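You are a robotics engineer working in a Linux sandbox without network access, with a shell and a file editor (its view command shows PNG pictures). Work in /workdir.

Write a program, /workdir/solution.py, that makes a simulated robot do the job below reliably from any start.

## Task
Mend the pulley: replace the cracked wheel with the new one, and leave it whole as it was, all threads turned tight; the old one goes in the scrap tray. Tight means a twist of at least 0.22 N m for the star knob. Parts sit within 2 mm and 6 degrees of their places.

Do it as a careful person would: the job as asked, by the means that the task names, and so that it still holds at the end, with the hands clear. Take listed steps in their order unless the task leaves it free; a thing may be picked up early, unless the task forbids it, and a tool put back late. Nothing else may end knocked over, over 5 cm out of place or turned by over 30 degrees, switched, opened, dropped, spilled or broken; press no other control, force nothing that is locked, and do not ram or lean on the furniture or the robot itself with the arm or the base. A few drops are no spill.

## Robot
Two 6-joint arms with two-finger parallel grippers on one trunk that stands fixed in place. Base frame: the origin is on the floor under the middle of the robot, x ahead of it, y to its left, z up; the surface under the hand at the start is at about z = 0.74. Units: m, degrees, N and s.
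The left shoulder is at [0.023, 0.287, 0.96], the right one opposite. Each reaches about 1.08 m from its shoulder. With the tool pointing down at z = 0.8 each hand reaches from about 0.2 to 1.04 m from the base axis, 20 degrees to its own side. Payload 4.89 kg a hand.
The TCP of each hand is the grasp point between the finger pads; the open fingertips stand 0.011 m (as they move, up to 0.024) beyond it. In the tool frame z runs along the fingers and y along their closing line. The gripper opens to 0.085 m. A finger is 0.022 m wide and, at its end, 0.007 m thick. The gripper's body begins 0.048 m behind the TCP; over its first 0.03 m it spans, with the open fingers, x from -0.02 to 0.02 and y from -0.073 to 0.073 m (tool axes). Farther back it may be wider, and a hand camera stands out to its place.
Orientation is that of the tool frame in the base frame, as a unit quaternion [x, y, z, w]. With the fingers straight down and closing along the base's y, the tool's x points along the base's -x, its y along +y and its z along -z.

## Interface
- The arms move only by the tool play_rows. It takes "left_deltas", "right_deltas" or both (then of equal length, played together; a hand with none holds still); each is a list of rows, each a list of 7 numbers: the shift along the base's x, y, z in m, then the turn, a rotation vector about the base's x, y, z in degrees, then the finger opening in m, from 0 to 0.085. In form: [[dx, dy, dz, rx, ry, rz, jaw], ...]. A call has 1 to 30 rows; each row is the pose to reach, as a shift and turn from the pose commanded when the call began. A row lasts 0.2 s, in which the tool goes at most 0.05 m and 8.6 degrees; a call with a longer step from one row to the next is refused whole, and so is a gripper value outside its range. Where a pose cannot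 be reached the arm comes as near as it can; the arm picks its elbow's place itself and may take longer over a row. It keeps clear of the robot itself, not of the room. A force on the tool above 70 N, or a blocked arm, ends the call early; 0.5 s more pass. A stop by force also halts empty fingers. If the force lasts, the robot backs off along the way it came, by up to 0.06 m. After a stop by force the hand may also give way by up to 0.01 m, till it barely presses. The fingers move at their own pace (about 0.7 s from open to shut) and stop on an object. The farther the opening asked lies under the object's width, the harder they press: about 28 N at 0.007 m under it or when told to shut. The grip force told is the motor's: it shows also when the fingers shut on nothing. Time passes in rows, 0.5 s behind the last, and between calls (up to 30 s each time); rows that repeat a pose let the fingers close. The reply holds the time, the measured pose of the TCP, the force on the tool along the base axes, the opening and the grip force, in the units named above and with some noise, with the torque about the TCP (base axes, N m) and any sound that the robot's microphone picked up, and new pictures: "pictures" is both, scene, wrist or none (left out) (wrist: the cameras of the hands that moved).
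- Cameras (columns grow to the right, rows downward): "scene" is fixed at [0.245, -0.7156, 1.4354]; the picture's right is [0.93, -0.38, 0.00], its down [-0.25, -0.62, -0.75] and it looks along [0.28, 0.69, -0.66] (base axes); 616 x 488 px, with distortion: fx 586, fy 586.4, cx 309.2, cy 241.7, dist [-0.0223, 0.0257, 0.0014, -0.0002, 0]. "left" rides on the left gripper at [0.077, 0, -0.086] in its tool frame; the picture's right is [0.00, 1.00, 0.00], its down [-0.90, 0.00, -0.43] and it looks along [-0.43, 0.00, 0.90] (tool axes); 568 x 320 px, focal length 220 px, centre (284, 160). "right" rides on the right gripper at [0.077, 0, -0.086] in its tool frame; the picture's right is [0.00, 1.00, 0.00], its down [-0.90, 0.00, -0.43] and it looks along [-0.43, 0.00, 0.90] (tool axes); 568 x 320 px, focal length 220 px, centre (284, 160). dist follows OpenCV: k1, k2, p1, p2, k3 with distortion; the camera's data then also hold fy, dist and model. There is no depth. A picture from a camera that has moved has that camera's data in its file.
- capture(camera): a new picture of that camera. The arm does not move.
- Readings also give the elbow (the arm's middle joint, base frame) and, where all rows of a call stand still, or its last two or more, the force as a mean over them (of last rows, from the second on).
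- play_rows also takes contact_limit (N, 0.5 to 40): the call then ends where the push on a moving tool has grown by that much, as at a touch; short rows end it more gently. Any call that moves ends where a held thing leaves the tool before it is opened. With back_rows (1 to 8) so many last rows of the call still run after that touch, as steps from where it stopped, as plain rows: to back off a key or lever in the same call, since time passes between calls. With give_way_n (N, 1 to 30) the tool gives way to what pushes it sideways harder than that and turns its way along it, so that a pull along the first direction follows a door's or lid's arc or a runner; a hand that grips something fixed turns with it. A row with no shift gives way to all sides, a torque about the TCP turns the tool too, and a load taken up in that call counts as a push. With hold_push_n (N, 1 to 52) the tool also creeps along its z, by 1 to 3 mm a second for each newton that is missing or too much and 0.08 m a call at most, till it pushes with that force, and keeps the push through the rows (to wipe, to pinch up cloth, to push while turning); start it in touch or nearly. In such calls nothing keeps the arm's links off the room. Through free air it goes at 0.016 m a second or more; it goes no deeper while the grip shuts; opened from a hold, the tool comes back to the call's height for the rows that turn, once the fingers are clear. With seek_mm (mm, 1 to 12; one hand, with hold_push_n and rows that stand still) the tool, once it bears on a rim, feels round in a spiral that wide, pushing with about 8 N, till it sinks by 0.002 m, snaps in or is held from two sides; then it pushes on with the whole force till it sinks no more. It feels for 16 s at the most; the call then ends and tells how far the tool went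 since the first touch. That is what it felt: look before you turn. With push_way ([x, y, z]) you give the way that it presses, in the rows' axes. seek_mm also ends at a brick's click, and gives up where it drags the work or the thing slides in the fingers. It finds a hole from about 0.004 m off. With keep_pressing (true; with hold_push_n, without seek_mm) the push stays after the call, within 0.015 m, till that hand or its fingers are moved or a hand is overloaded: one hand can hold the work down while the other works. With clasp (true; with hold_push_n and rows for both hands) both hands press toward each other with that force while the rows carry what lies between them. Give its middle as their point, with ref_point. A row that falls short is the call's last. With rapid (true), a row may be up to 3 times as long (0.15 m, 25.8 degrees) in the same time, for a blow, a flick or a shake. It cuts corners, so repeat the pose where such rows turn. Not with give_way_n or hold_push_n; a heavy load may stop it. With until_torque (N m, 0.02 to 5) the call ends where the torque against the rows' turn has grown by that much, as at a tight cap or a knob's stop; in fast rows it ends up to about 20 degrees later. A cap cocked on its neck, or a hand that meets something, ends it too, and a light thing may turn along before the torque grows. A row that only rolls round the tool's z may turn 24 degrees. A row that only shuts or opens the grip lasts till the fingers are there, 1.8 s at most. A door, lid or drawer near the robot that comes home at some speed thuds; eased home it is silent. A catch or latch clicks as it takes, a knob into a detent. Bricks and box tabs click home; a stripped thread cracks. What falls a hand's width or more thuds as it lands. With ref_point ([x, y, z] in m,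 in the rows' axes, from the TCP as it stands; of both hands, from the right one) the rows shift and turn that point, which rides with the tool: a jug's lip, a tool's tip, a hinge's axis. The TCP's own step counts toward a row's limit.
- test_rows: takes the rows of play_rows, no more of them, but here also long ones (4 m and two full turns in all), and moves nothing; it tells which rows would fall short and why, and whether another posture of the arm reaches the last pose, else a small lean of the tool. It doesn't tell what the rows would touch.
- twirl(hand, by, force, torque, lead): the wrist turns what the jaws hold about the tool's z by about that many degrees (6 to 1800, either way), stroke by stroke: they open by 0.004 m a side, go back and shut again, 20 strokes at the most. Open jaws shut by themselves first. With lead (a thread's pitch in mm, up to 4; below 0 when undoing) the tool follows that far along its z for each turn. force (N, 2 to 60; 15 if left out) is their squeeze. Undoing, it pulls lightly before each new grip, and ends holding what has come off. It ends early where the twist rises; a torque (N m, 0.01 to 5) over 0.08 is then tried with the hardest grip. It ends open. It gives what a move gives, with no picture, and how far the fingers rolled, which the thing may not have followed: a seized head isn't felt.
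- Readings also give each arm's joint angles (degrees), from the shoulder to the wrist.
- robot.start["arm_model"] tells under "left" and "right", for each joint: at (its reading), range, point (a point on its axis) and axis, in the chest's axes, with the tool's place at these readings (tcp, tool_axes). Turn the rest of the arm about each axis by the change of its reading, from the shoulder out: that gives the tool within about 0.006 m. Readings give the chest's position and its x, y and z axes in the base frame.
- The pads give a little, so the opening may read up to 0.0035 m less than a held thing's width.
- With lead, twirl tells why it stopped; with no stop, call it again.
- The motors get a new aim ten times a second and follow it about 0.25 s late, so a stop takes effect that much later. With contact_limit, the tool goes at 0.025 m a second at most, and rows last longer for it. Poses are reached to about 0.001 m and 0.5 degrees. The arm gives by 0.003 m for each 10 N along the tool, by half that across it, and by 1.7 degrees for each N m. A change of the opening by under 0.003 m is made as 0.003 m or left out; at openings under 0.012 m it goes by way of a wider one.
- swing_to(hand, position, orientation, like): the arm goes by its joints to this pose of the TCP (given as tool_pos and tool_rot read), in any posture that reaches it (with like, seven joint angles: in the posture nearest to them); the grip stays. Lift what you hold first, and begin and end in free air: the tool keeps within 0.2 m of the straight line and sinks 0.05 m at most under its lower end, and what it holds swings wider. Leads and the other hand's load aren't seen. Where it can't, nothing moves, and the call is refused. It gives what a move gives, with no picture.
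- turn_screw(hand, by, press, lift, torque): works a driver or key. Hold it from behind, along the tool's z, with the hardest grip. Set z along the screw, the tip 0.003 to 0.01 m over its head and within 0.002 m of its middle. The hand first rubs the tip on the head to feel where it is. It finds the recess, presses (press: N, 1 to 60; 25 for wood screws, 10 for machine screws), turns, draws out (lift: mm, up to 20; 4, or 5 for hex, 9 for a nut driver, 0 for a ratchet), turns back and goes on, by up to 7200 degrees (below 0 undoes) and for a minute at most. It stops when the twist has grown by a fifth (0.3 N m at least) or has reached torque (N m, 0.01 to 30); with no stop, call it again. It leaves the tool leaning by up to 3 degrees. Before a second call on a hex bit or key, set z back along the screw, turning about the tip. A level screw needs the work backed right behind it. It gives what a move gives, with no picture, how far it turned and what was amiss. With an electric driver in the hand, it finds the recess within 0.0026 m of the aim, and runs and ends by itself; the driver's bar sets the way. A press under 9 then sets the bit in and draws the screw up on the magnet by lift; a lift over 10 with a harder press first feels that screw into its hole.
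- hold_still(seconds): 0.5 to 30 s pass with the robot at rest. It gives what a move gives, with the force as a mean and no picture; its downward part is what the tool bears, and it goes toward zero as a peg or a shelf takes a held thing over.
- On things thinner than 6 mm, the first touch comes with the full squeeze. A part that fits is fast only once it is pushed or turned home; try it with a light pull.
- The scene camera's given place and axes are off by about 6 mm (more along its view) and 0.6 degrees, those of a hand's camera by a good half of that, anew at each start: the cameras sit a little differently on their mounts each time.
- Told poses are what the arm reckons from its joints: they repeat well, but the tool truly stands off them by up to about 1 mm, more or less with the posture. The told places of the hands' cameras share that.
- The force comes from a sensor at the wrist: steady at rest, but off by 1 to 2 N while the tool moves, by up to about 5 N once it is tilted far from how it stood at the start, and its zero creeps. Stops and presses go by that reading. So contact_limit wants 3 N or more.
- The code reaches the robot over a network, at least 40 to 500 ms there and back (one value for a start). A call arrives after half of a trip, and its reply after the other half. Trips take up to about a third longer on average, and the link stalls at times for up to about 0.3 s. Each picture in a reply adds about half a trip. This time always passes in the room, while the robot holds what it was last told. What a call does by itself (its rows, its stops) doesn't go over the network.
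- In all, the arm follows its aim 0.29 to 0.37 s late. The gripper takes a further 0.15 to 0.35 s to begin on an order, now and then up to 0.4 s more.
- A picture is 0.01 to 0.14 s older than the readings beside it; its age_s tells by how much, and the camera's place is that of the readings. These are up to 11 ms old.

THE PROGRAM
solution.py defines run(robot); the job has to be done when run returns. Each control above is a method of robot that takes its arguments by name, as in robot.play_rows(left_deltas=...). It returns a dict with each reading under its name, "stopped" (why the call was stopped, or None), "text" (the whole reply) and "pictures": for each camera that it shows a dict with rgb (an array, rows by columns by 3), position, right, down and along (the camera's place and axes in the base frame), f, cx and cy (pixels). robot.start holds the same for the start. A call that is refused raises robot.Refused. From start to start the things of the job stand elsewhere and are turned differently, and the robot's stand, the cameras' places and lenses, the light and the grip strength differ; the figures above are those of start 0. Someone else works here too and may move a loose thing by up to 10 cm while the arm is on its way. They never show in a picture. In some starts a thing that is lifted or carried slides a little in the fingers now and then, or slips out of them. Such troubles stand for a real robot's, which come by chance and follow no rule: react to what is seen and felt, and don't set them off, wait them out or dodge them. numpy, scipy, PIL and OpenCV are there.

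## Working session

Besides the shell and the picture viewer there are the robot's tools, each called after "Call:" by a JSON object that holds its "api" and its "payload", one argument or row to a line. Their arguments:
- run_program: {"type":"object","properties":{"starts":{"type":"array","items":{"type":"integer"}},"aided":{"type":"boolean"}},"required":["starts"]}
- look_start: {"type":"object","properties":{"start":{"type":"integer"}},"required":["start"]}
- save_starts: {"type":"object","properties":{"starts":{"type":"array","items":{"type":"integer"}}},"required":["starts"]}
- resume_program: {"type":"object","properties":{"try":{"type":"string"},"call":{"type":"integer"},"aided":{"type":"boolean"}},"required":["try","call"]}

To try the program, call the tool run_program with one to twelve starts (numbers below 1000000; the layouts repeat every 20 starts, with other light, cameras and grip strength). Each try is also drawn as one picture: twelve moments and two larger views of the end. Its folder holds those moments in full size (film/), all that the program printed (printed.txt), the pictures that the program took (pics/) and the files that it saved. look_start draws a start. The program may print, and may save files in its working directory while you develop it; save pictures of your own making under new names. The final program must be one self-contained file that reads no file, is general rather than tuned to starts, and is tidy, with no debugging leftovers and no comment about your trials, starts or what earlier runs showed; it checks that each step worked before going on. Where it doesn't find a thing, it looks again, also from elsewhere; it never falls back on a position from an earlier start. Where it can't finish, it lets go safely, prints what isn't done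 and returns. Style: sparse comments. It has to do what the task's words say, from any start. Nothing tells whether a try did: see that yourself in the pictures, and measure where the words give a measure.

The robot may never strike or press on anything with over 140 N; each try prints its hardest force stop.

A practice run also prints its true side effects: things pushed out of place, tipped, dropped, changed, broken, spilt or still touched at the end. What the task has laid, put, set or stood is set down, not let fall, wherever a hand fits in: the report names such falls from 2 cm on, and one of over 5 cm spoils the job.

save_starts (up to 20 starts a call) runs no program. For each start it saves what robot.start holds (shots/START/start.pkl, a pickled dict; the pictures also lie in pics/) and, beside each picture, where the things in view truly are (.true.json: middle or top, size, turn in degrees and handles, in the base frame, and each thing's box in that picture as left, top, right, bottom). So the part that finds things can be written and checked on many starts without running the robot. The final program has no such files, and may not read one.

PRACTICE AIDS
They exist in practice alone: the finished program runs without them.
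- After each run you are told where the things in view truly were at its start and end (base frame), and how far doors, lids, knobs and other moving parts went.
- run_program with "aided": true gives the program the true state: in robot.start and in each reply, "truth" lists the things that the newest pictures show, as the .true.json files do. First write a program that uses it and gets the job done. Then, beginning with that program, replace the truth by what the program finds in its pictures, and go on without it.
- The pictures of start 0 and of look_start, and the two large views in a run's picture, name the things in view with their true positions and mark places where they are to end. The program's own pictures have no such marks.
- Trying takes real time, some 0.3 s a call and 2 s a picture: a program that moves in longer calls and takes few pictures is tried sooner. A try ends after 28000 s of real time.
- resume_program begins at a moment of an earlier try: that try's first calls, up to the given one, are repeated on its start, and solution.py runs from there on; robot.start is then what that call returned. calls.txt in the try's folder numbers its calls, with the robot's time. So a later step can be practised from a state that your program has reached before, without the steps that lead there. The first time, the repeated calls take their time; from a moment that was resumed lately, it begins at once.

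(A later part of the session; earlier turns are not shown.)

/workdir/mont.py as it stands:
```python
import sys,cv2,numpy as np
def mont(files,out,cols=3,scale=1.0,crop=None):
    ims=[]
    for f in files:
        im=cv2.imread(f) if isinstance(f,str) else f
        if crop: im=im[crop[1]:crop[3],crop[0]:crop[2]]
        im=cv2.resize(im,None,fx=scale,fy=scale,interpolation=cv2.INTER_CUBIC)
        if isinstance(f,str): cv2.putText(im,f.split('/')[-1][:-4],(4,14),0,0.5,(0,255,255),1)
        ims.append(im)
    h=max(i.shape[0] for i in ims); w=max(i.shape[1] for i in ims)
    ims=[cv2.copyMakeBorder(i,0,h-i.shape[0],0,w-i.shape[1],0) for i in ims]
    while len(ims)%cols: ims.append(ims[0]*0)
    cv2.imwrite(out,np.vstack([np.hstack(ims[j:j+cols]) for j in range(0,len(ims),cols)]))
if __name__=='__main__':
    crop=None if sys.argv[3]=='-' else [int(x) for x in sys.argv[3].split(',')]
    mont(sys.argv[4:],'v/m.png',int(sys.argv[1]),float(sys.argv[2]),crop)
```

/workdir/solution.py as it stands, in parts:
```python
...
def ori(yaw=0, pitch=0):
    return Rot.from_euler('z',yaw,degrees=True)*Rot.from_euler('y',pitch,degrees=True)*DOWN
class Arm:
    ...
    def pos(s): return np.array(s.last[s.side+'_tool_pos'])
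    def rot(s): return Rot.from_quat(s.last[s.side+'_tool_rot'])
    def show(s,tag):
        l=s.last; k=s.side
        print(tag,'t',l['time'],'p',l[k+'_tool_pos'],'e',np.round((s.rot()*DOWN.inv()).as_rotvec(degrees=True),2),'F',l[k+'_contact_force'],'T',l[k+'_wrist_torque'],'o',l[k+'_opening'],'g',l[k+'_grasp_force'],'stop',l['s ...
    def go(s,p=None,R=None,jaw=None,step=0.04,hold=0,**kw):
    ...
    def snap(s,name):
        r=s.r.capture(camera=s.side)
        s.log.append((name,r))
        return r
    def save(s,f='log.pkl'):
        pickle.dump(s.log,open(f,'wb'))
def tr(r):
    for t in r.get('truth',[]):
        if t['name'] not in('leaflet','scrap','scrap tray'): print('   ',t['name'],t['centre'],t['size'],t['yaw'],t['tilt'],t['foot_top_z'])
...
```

View /workdir/v/m.png

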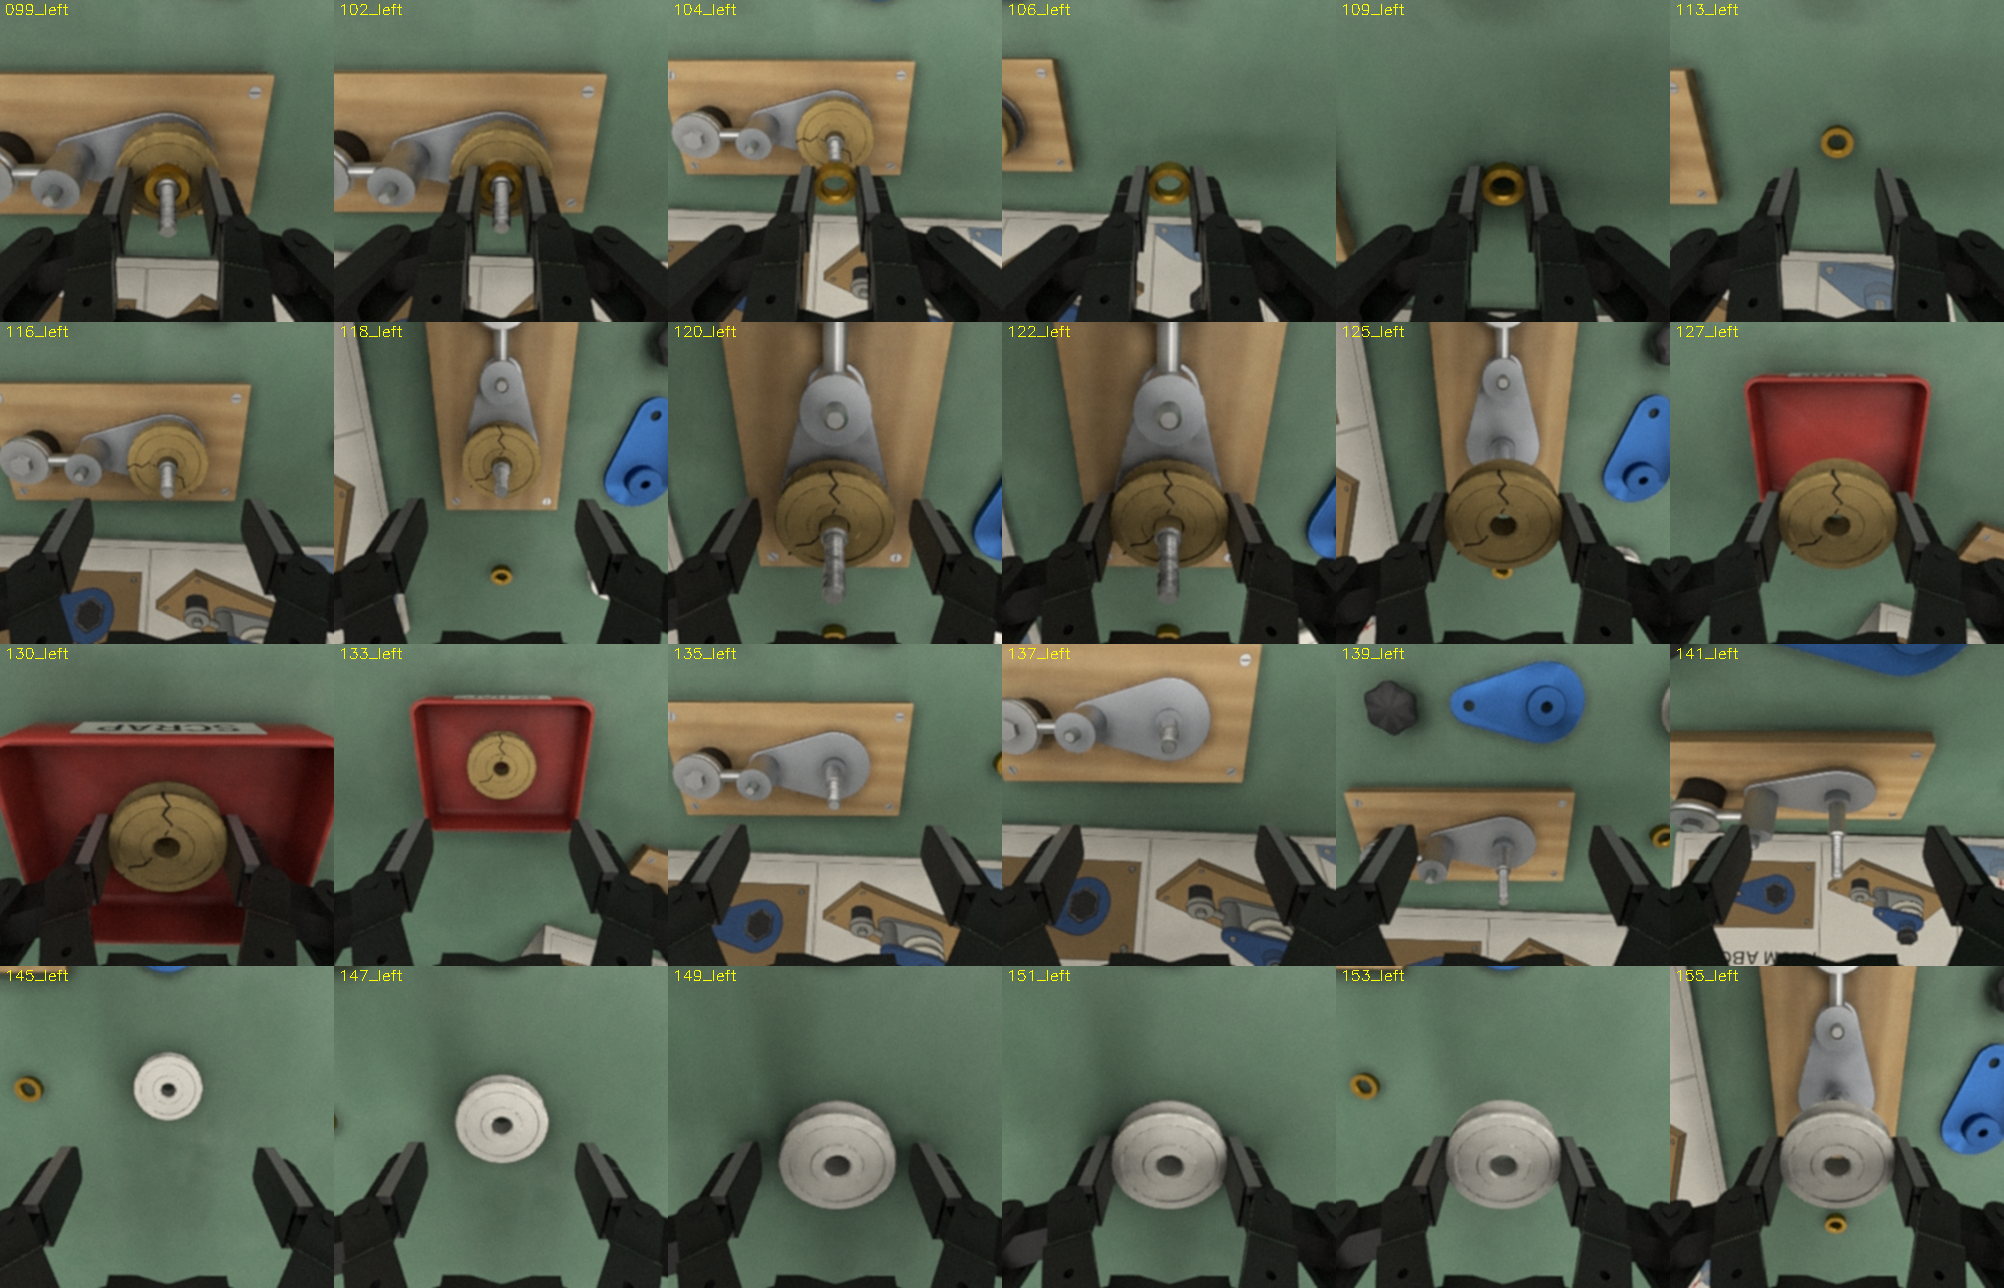

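```bash
cd /workdir; tail -1 runs/005_start0/calls.txt; cat base.txt > solution.py; cat >> solution.py <<'EOF'
def run(robot):
    a=Arm(robot,'left'); a.jaw=0
    c=np.array([0.636,0.01,0.0])
    a.go(c+[0,0,0.84],ori(90))
    a.go(c+[0,0,0.78],ori(90),contact_limit=5); a.snap('newdown')
    a.go(jaw=0.07,hold=2)
    a.go(c+[0,0,0.86]); tr(a.snap('newon'))
    s=np.array([0.636,0.16,0])
    a.go(s+[0,0,0.86],ori(0),jaw=0.04); a.snap('s')
    a.go(s+[0,0,0.80],ori(0),jaw=0.04); a.snap('s')
    a.go(s+[0,0,0.7655],ori(0),contact_limit=5)
    a.go(jaw=0.0,hold=2)
    a.go(s+[0,0,0.86]); a.snap('sheld')
    a.go(c+[0,0,0.85],ori(0)); a.snap('sover')
    a.go(c+[0,0,0.80],ori(0),contact_limit=5); a.snap('sdown')
    a.go(jaw=0.035,hold=2)
    a.go(c+[0,0,0.86]); tr(a.snap('son'))
    s=np.array([0.516,0.04,0])
    a.go(s+[0,0,0.86],ori(0),jaw=0.045); a.snap('c')
    a.go(s+[0,0,0.80],ori(0)); a.snap('c')
    a.go(s+[0,0,0.7705],ori(0),contact_limit=5)
    a.go(jaw=0.0,hold=2)
    a.go(s+[0,0,0.86]); a.snap('cheld')
    a.go(c+[0,0,0.855],ori(0)); a.snap('cover')
    a.go(c+[0,0,0.81],ori(0),contact_limit=5); a.snap('cdown')
    a.go(jaw=0.04,hold=2)
    a.go(c+[0,0,0.86]); tr(a.snap('con'))
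    s=np.array([0.5165,-0.0695,0])
    a.go(s+[0,0,0.86],ori(0),jaw=0.055); a.snap('k')
    a.go(s+[0,0,0.80],ori(0)); a.snap('k')
    a.go(s+[0,0,0.766],ori(0),contact_limit=5)
    a.go(jaw=0.0,hold=2)
    a.go(s+[0,0,0.86]); a.snap('kheld')
    a.go(c+[0,0,0.852],ori(0)); a.snap('kover')
    a.go(c+[0,0,0.83],ori(0),contact_limit=5); tr(a.snap('kdown'))
    for i in range(5):
        a.last=robot.twirl(hand='left',by=1800,force=15,lead=1.25,torque=0.35); a.show('tw'); print(a.last['text'].split('chest axes')[1][50:]); tr(a.snap('h'))
        if a.last['stopped']: break
    a.save()
EOF
```

```text
136 359.6 s capture
```

Call:
{"api": "resume_program", "payload": {
  "try": "005_start0",
  "call": 136,
  "aided": true
}}

```text
start 0: the program ran to its end; ended at 586 s after 54 calls; force stops 0; side effects: none; picture: runs/006_start0/film.png
truly, at the start (base frame, m): new wheel middle [0.515, 0.157, 0.748], turned 61.0 degrees; pulley cover middle [0.636, -0.011, 0.798], turned -90.0 degrees; star knob middle [0.636, 0.01, 0.817], turned -90.0 degrees; cracked wheel middle [0.636, 0.01, 0.774], turned -90.0 degrees; scrap top [0.556, -0.292, 0.744], turned -69.0 degrees; scrap tray middle [0.556, -0.292, 0.755], turned -69.0 degrees; leaflet middle [0.837, 0.041, 0.873], turned -92.0 degrees
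truly, at the end (base frame, m): new wheel middle [0.636, 0.01, 0.774], turned 60.0 degrees; pulley cover middle [0.636, -0.011, 0.798], turned -90.0 degrees; star knob middle [0.636, 0.01, 0.817], turned -101.0 degrees; cracked wheel middle [0.556, -0.293, 0.752], turned -159.0 degrees; scrap top [0.556, -0.292, 0.744], turned -69.0 degrees; leaflet middle [0.837, 0.041, 0.873], turned -92.0 degrees; scrap tray middle [0.556, -0.292, 0.755], turned -69.0 degrees
11  0.    0.  ] F [-0.1, 0.0, 0.9] T [-0.07, -0.08, -0.01] o 0.036 g 27.3 stop stopped in row 1 (left hand): the force on the tool changed by as much as was asked; the commanded pose now lies on the row's line, as far along as the tool got
    new wheel [0.636, 0.01, 0.774] [0.056, 0.056, 0.016] 60.0 0 [0.766, 0.782]
    brass spacer [0.636, 0.01, 0.786] [0.022, 0.022, 0.008] -90.0 0 [0.782, 0.79]
    pulley cover [0.636, -0.011, 0.799] [0.099, 0.059, 0.016] -90.0 0 [0.79, 0.807]
    star knob [0.636, 0.01, 0.824] [0.036, 0.036, 0.021] -91.0 0 [0.814, 0.835]
    cracked wheel [0.556, -0.293, 0.752] [0.056, 0.056, 0.016] -159.0 0 [0.744, 0.76]
tw t 482.1 p [0.6361, 0.0103, 0.8373] e [   1.26   -0.72 -179.54] F [-0.5, -0.2, 0.1] T [0.04, -0.09, -0.03] o 0.0541 g 0.0 stop None
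0]]
fingers rolled: 1080.0
strokes: 7
    new wheel [0.636, 0.01, 0.774] [0.056, 0.056, 0.016] 60.0 0 [0.766, 0.782]
    brass spacer [0.636, 0.01, 0.786] [0.022, 0.022, 0.008] -90.0 0 [0.782, 0.79]
    pulley cover [0.636, -0.011, 0.799] [0.099, 0.059, 0.016] -90.0 0 [0.79, 0.807]
    star knob [0.636, 0.01, 0.821] [0.036, 0.036, 0.021] -90.0 0 [0.81, 0.831]
    cracked wheel [0.556, -0.293, 0.752] [0.056, 0.056, 0.016] -159.0 0 [0.744, 0.76]
tw t 549.0 p [0.6359, 0.0099, 0.8344] e [   0.36   -0.18 -178.51] F [0.1, -0.6, -0.3] T [0.07, -0.02, -0.03] o 0.0541 g 0.0 stop None
0]]
fingers rolled: 900.0
strokes: 6
    new wheel [0.636, 0.01, 0.774] [0.056, 0.056, 0.016] 60.0 0 [0.766, 0.782]
    brass spacer [0.636, 0.01, 0.786] [0.022, 0.022, 0.008] -90.0 0 [0.782, 0.79]
    pulley cover [0.636, -0.011, 0.799] [0.099, 0.059, 0.016] -90.0 0 [0.79, 0.807]
    star knob [0.636, 0.01, 0.818] [0.036, 0.036, 0.021] 91.0 0 [0.807, 0.828]
    cracked wheel [0.556, -0.293, 0.752] [0.056, 0.056, 0.016] -159.0 0 [0.744, 0.76]
tw t 585.9 p [0.636, 0.0099, 0.8341] e [ -0.35  -0.46 -25.88] F [0.0, -0.7, -0.5] T [0.1, -0.02, -0.02] o 0.0541 g 0.1 stop the twist at the wrist rose to the torque asked for
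0]]
fingers rolled: 186.0
strokes: 4
stopped: the twist at the wrist rose to the torque asked for
    new wheel [0.636, 0.01, 0.774] [0.056, 0.056, 0.016] 60.0 0 [0.766, 0.782]
    brass spacer [0.636, 0.01, 0.786] [0.022, 0.022, 0.008] -90.0 0 [0.782, 0.79]
    pulley cover [0.636, -0.011, 0.798] [0.099, 0.059, 0.016] -90.0 0 [0.79, 0.807]
    star knob [0.636, 0.01, 0.817] [0.036, 0.036, 0.021] -101.0 0 [0.806, 0.827]
    cracked wheel [0.556, -0.293, 0.752] [0.056, 0.056, 0.016] -159.0 0 [0.744, 0.76]
```

```bash
cd /workdir; grep ^go runs/006_start0/printed.txt | sed -E 's/ e \[.*\] F/ F/; s/ T \[.*\] o/ o/' | cut -c1-100 | grep -B0 stopped;  python3 mont.py 6 1.15 140,40,430,320 $(ls runs/006_start0/pics/*left.png | tail -22)
```

```text
go t 363.8 p [0.6357, 0.0102, 0.7884] F [-0.2, 0.1, 1.0] o 0.0557 g 27.7 stop stopped in row 2 (left
--
go t 382.0 p [0.6361, 0.0101, 0.814] F [0.0, 0.8, -0.5] o 0.0221 g 27.8 stop stopped in row 2 (left 
--
go t 398.4 p [0.6359, 0.0098, 0.8212] F [-0.5, 0.5, 1.4] o 0.028 g 27.6 stop stopped in row 2 (left 
--
go t 413.7 p [0.6361, 0.01, 0.8394] F [-0.1, 0.0, 0.9] o 0.036 g 27.3 stop stopped in row 1 (left ha
```

View /workdir/v/m.png

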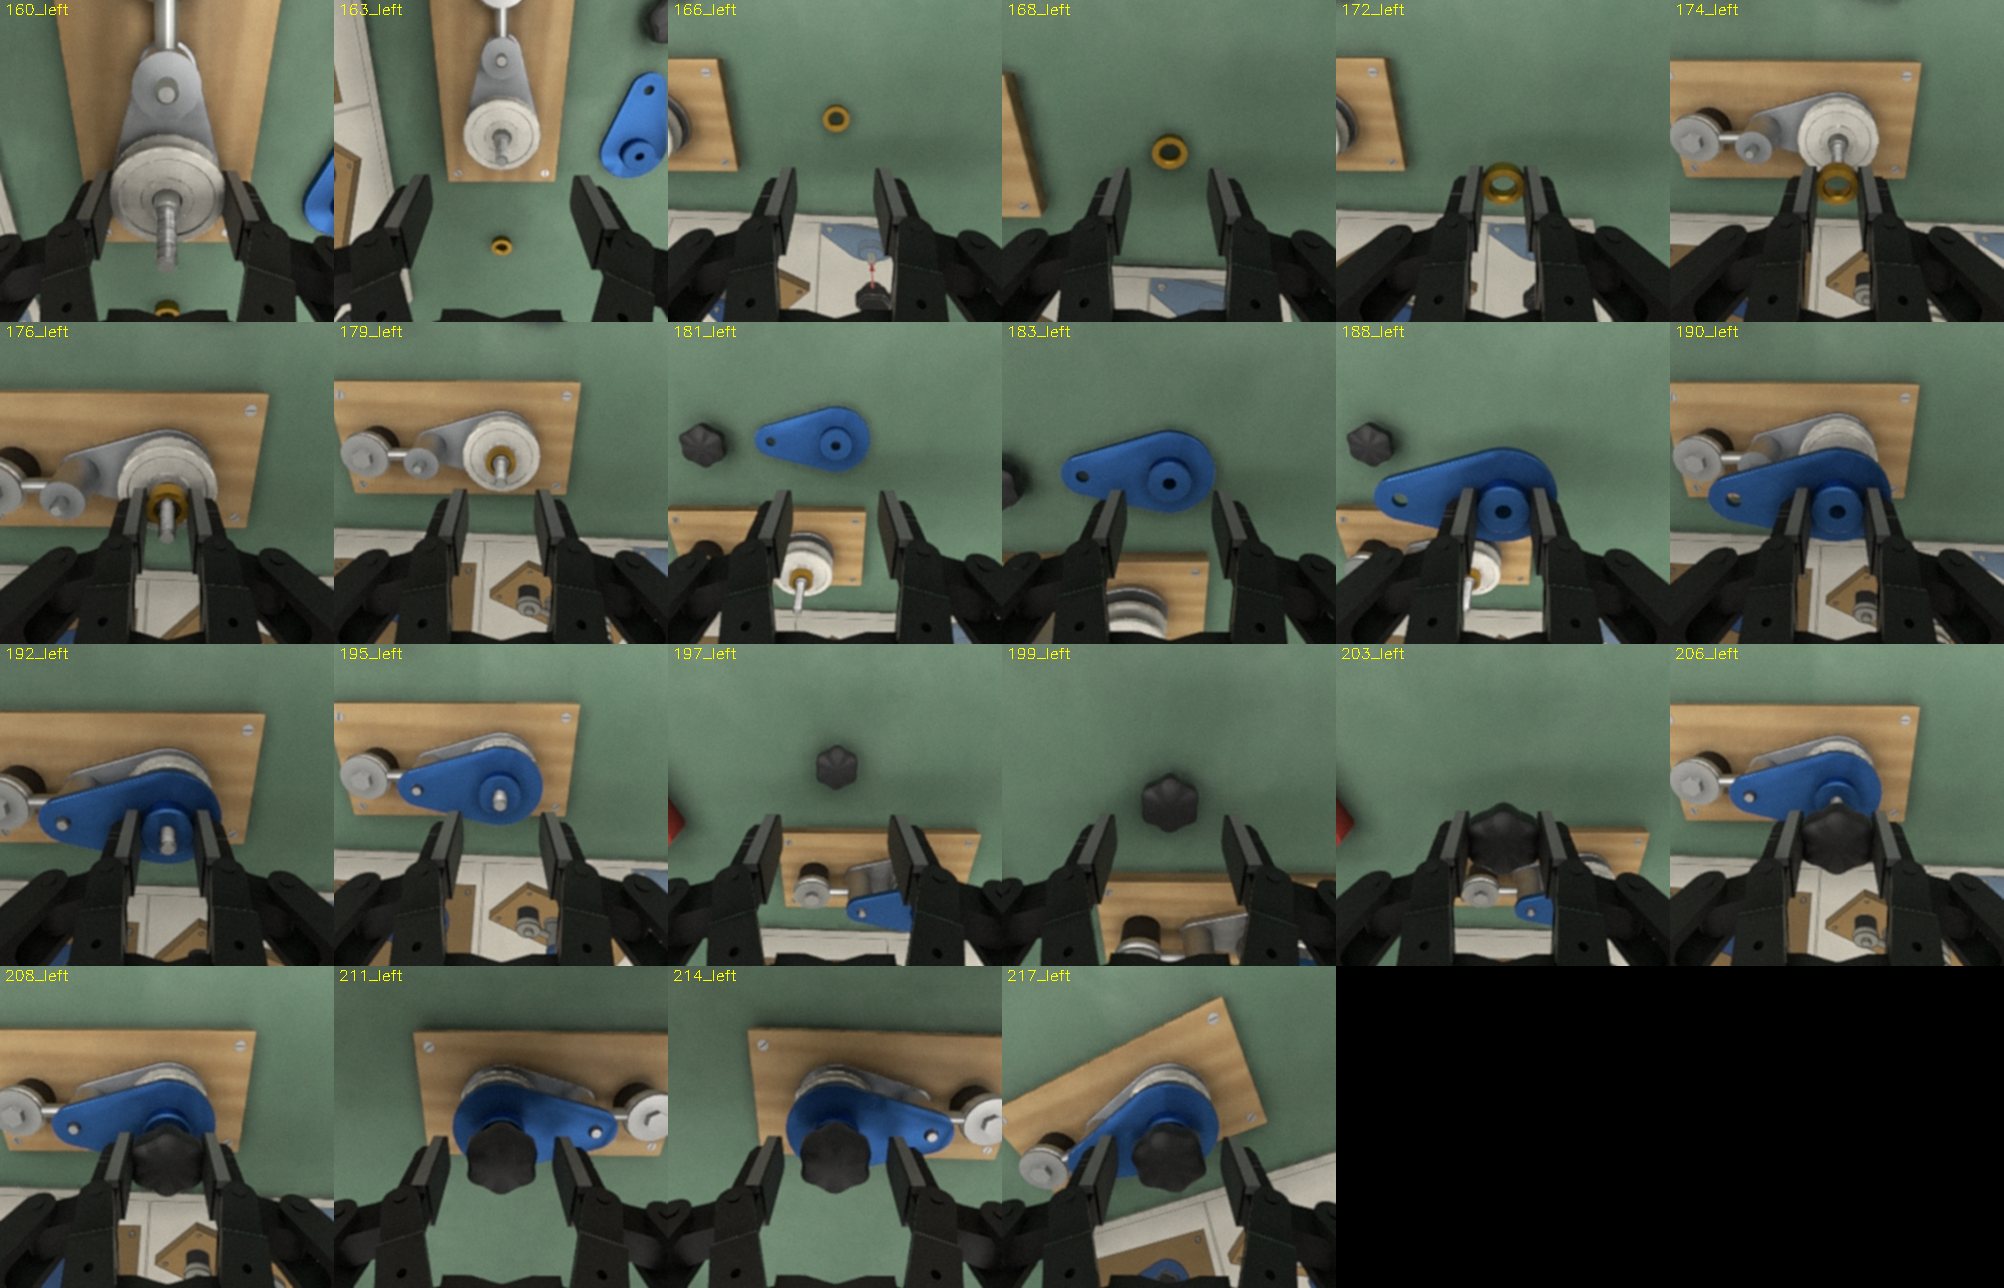

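```bash
cd /workdir; cat > col.py <<'EOF'
import pickle,numpy as np,cv2
for i in range(20):
    s=pickle.load(open(f'shots/{i}/start.pkl','rb'))
    out=[]
    for c in('left','right','scene'):
        p=s['pictures'][c]; im=cv2.GaussianBlur(p['rgb'].astype(np.float32),(0,0),1.5)+2
        a=np.log(im[...,0]/im[...,1]); b=np.log(im[...,2]/im[...,1])
        m=(a<-0.1)&(b<-0.06)&(im[...,1]>50)
        raw=p['rgb'].astype(np.float32)
        noise=np.median(np.abs(raw-cv2.GaussianBlur(raw,(0,0),1.5))[m])*1.48
        out.append(f"{c[0]} f{p['f']:.1f} {p['rgb'].shape[1]}x{p['rgb'].shape[0]} {'D' if 'dist' in p else '-'} G{np.median(im[...,1][m]):.0f} a{np.median(a[m]):.2f} b{np.median(b[m]):.2f} n{noise:.1f}")
    print(i,' | '.join(out), s['pictures']['scene'].get('model'))
ims=[]
for i in range(20):
    s=pickle.load(open(f'shots/{i}/start.pkl','rb'))
    ims.append(s['pictures']['left']['rgb'][:,:,::-1].copy())
from mont import mont
mont(ims,'v/m.png',4,0.8)
EOF
python3 col.py
```

```text
0 l f219.8 568x320 - G130 a-0.22 b-0.19 n1.3 | r f219.8 568x320 - G129 a-0.22 b-0.17 n0.9 | s f586.0 616x488 D G133 a-0.23 b-0.15 n1.4 radial
1 l f219.8 568x320 - G134 a-0.18 b-0.24 n1.2 | r f219.8 568x320 - G123 a-0.21 b-0.21 n1.3 | s f563.7 616x488 D G129 a-0.22 b-0.21 n1.2 radial
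2 l f219.8 568x320 - G141 a-0.14 b-0.24 n0.9 | r f219.8 568x320 - G138 a-0.12 b-0.27 n1.7 | s f537.7 616x488 D G143 a-0.14 b-0.26 n0.9 radial
3 l f219.8 568x320 - G160 a-0.25 b-0.16 n1.5 | r f219.8 568x320 - G119 a-0.24 b-0.20 n2.1 | s f633.8 616x488 D G147 a-0.25 b-0.17 n1.5 radial
4 l f219.8 568x320 - G135 a-0.18 b-0.20 n1.9 | r f219.8 568x320 - G136 a-0.21 b-0.21 n0.9 | s f633.8 616x488 D G148 a-0.13 b-0.23 n1.6 radial
5 l f219.8 568x320 - G167 a-0.19 b-0.24 n0.9 | r f219.8 568x320 - G155 a-0.21 b-0.20 n0.8 | s f633.8 616x488 D G128 a-0.20 b-0.24 n2.3 radial
6 l f219.8 568x320 - G124 a-0.24 b-0.24 n1.1 | r f219.8 568x320 - G123 a-0.21 b-0.25 n2.2 | s f633.8 616x488 D G126 a-0.19 b-0.25 n2.0 radial
7 l f219.8 568x320 - G158 a-0.20 b-0.22 n0.8 | r f219.8 568x320 - G111 a-0.19 b-0.24 n2.2 | s f482.6 616x488 D G130 a-0.26 b-0.19 n1.6 radial
8 l f219.8 568x320 - G134 a-0.23 b-0.18 n1.3 | r f219.8 568x320 - G121 a-0.17 b-0.20 n0.9 | s f528.4 616x488 D G129 a-0.20 b-0.18 n0.8 radial
9 l f219.8 568x320 - G149 a-0.22 b-0.23 n0.7 | r f219.8 568x320 - G135 a-0.21 b-0.25 n1.2 | s f492.9 616x488 D G131 a-0.21 b-0.24 n0.8 radial
10 l f219.8 568x320 - G126 a-0.20 b-0.26 n0.9 | r f219.8 568x320 - G117 a-0.20 b-0.25 n1.3 | s f545.7 616x488 D G129 a-0.20 b-0.23 n1.4 radial
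11 l f219.8 568x320 - G165 a-0.14 b-0.23 n1.3 | r f219.8 568x320 - G164 a-0.16 b-0.23 n2.2 | s f633.8 616x488 D G145 a-0.19 b-0.20 n1.3 radial
12 l f219.8 568x320 - G129 a-0.24 b-0.18 n1.3 | r f219.8 568x320 - G117 a-0.24 b-0.28 n0.9 | s f606.6 616x488 D G127 a-0.17 b-0.25 n1.6 radial
13 l f219.8 568x320 - G117 a-0.17 b-0.27 n0.7 | r f219.8 568x320 - G111 a-0.15 b-0.29 n0.9 | s f627.2 616x488 D G116 a-0.20 b-0.24 n2.2 radial
14 l f219.8 568x320 - G150 a-0.20 b-0.13 n1.5 | r f219.8 568x320 - G130 a-0.26 b-0.13 n1.4 | s f530.6 616x488 D G132 a-0.24 b-0.12 n1.2 radial
15 l f219.8 568x320 - G154 a-0.24 b-0.16 n1.0 | r f219.8 568x320 - G136 a-0.26 b-0.15 n1.1 | s f633.8 616x488 D G132 a-0.26 b-0.16 n2.0 radial
16 l f219.8 568x320 - G142 a-0.20 b-0.26 n1.5 | r f219.8 568x320 - G137 a-0.19 b-0.24 n1.7 | s f633.8 616x488 D G122 a-0.18 b-0.28 n0.7 radial
17 l f219.8 568x320 - G134 a-0.19 b-0.21 n1.1 | r f219.8 568x320 - G141 a-0.21 b-0.20 n0.7 | s f488.3 616x488 D G123 a-0.21 b-0.19 n1.4 radial
18 l f219.8 568x320 - G131 a-0.14 b-0.24 n1.9 | r f219.8 568x320 - G131 a-0.21 b-0.23 n2.1 | s f633.8 616x488 D G121 a-0.16 b-0.26 n0.8 radial
19 l f219.8 568x320 - G139 a-0.22 b-0.21 n0.8 | r f219.8 568x320 - G142 a-0.17 b-0.25 n1.0 | s f476.1 616x488 D G134 a-0.20 b-0.23 n1.3 radial
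```

View /workdir/v/m.png

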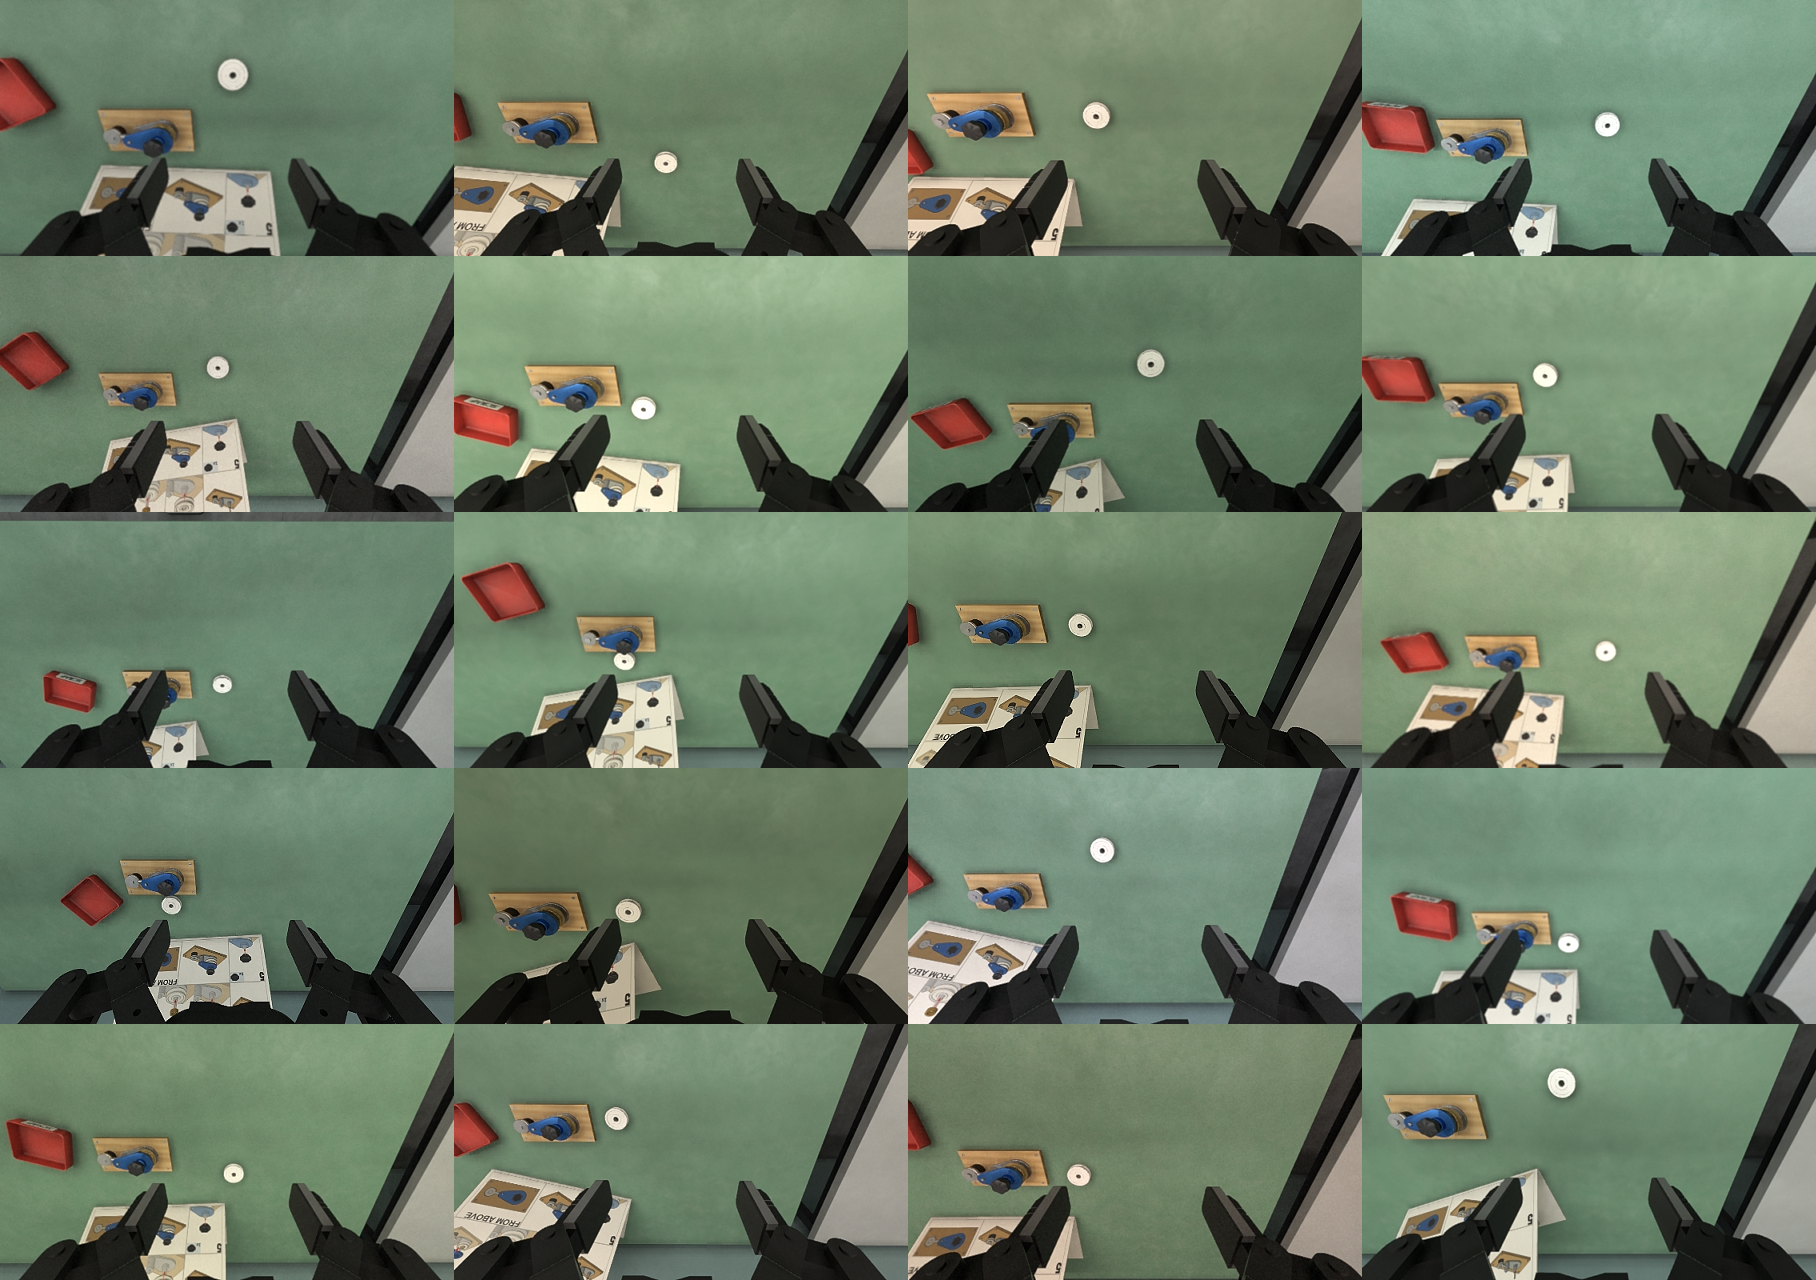

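```bash
cd /workdir; cat base.txt > solution.py; cat >> solution.py <<'EOF'
class A2(Arm):
    def __init__(s,*a):
        super().__init__(*a); s.cp=s.pos(); s.cR=s.rot()
    def go(s,p=None,R=None,jaw=None,step=0.04,hold=0,**kw):
        d=np.zeros(3) if p is None else np.array(p)-s.cp
        rv=np.zeros(3) if R is None else (R*s.cR.inv()).as_rotvec(degrees=True)
        if jaw is not None: s.jaw=jaw
        n=int(max(1,np.ceil(np.linalg.norm(d)/step),np.ceil(np.linalg.norm(rv)/8)))
        rows=[[*(d*i/n),*(rv*i/n),s.jaw] for i in range(1,n+1)]
        rows+=[rows[-1]]*hold
        s.last=s.r.play_rows(**{s.side+'_deltas':[[float(x) for x in r] for r in rows]},**kw)
        s.cp=s.cp+d; s.cR=Rot.from_rotvec(rv,degrees=True)*s.cR
        s.err('go' + (' STOP' if s.last['stopped'] else ''))
    def err(s,tag):
        print(tag,np.round((s.pos()-s.cp)*1000,1),np.round((s.rot()*s.cR.inv()).as_rotvec(degrees=True),2))
def run(robot):
    a=A2(robot,'left')
    T={t['name']:t for t in robot.start['truth']}
    c=np.array(T['star knob']['centre'])*[1,1,0]
    a.log.append(('truth',T))
    a.go(a.pos()+[0,0,0.0]); 
    a.go(c+[-0.02,0,1.0],ori())
    for yaw,off,z in [(0,(0.02,-0.03),0.92),(0,(0,0),0.86),(0,(0.02,-0.04),0.86),(0,(-0.03,-0.02),0.86),(60,(0,0),0.86),(120,(0,0),0.86),(90,(0,-0.02),0.90),(0,(0,0),0.88),(-90,(0,-0.04),0.88),(-150,(0,0),0.87),(-60,(0,0),0.86),(0,(0,0),0.86)]:
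        a.go(c+[*off,z],ori(yaw),hold=0); 
        a.last=robot.hold_still(seconds=0.5); a.err('   still')
        a.snap(f'{yaw}')
    for d in [(0.0003,0,0),(0.0003,0,0),(0.0003,0,0),(0,0.0003,0),(0,0.0003,0),(0,0.0003,0),(-0.0003,0,0),(-0.0003,0,0),(0,-0.0003,0),(0,-0.0003,0),(0,0,-0.01),(0,0,0.01)]:
        a.go(a.cp+d,hold=1)
    a.save()
EOF
```

```text
(no output)
```

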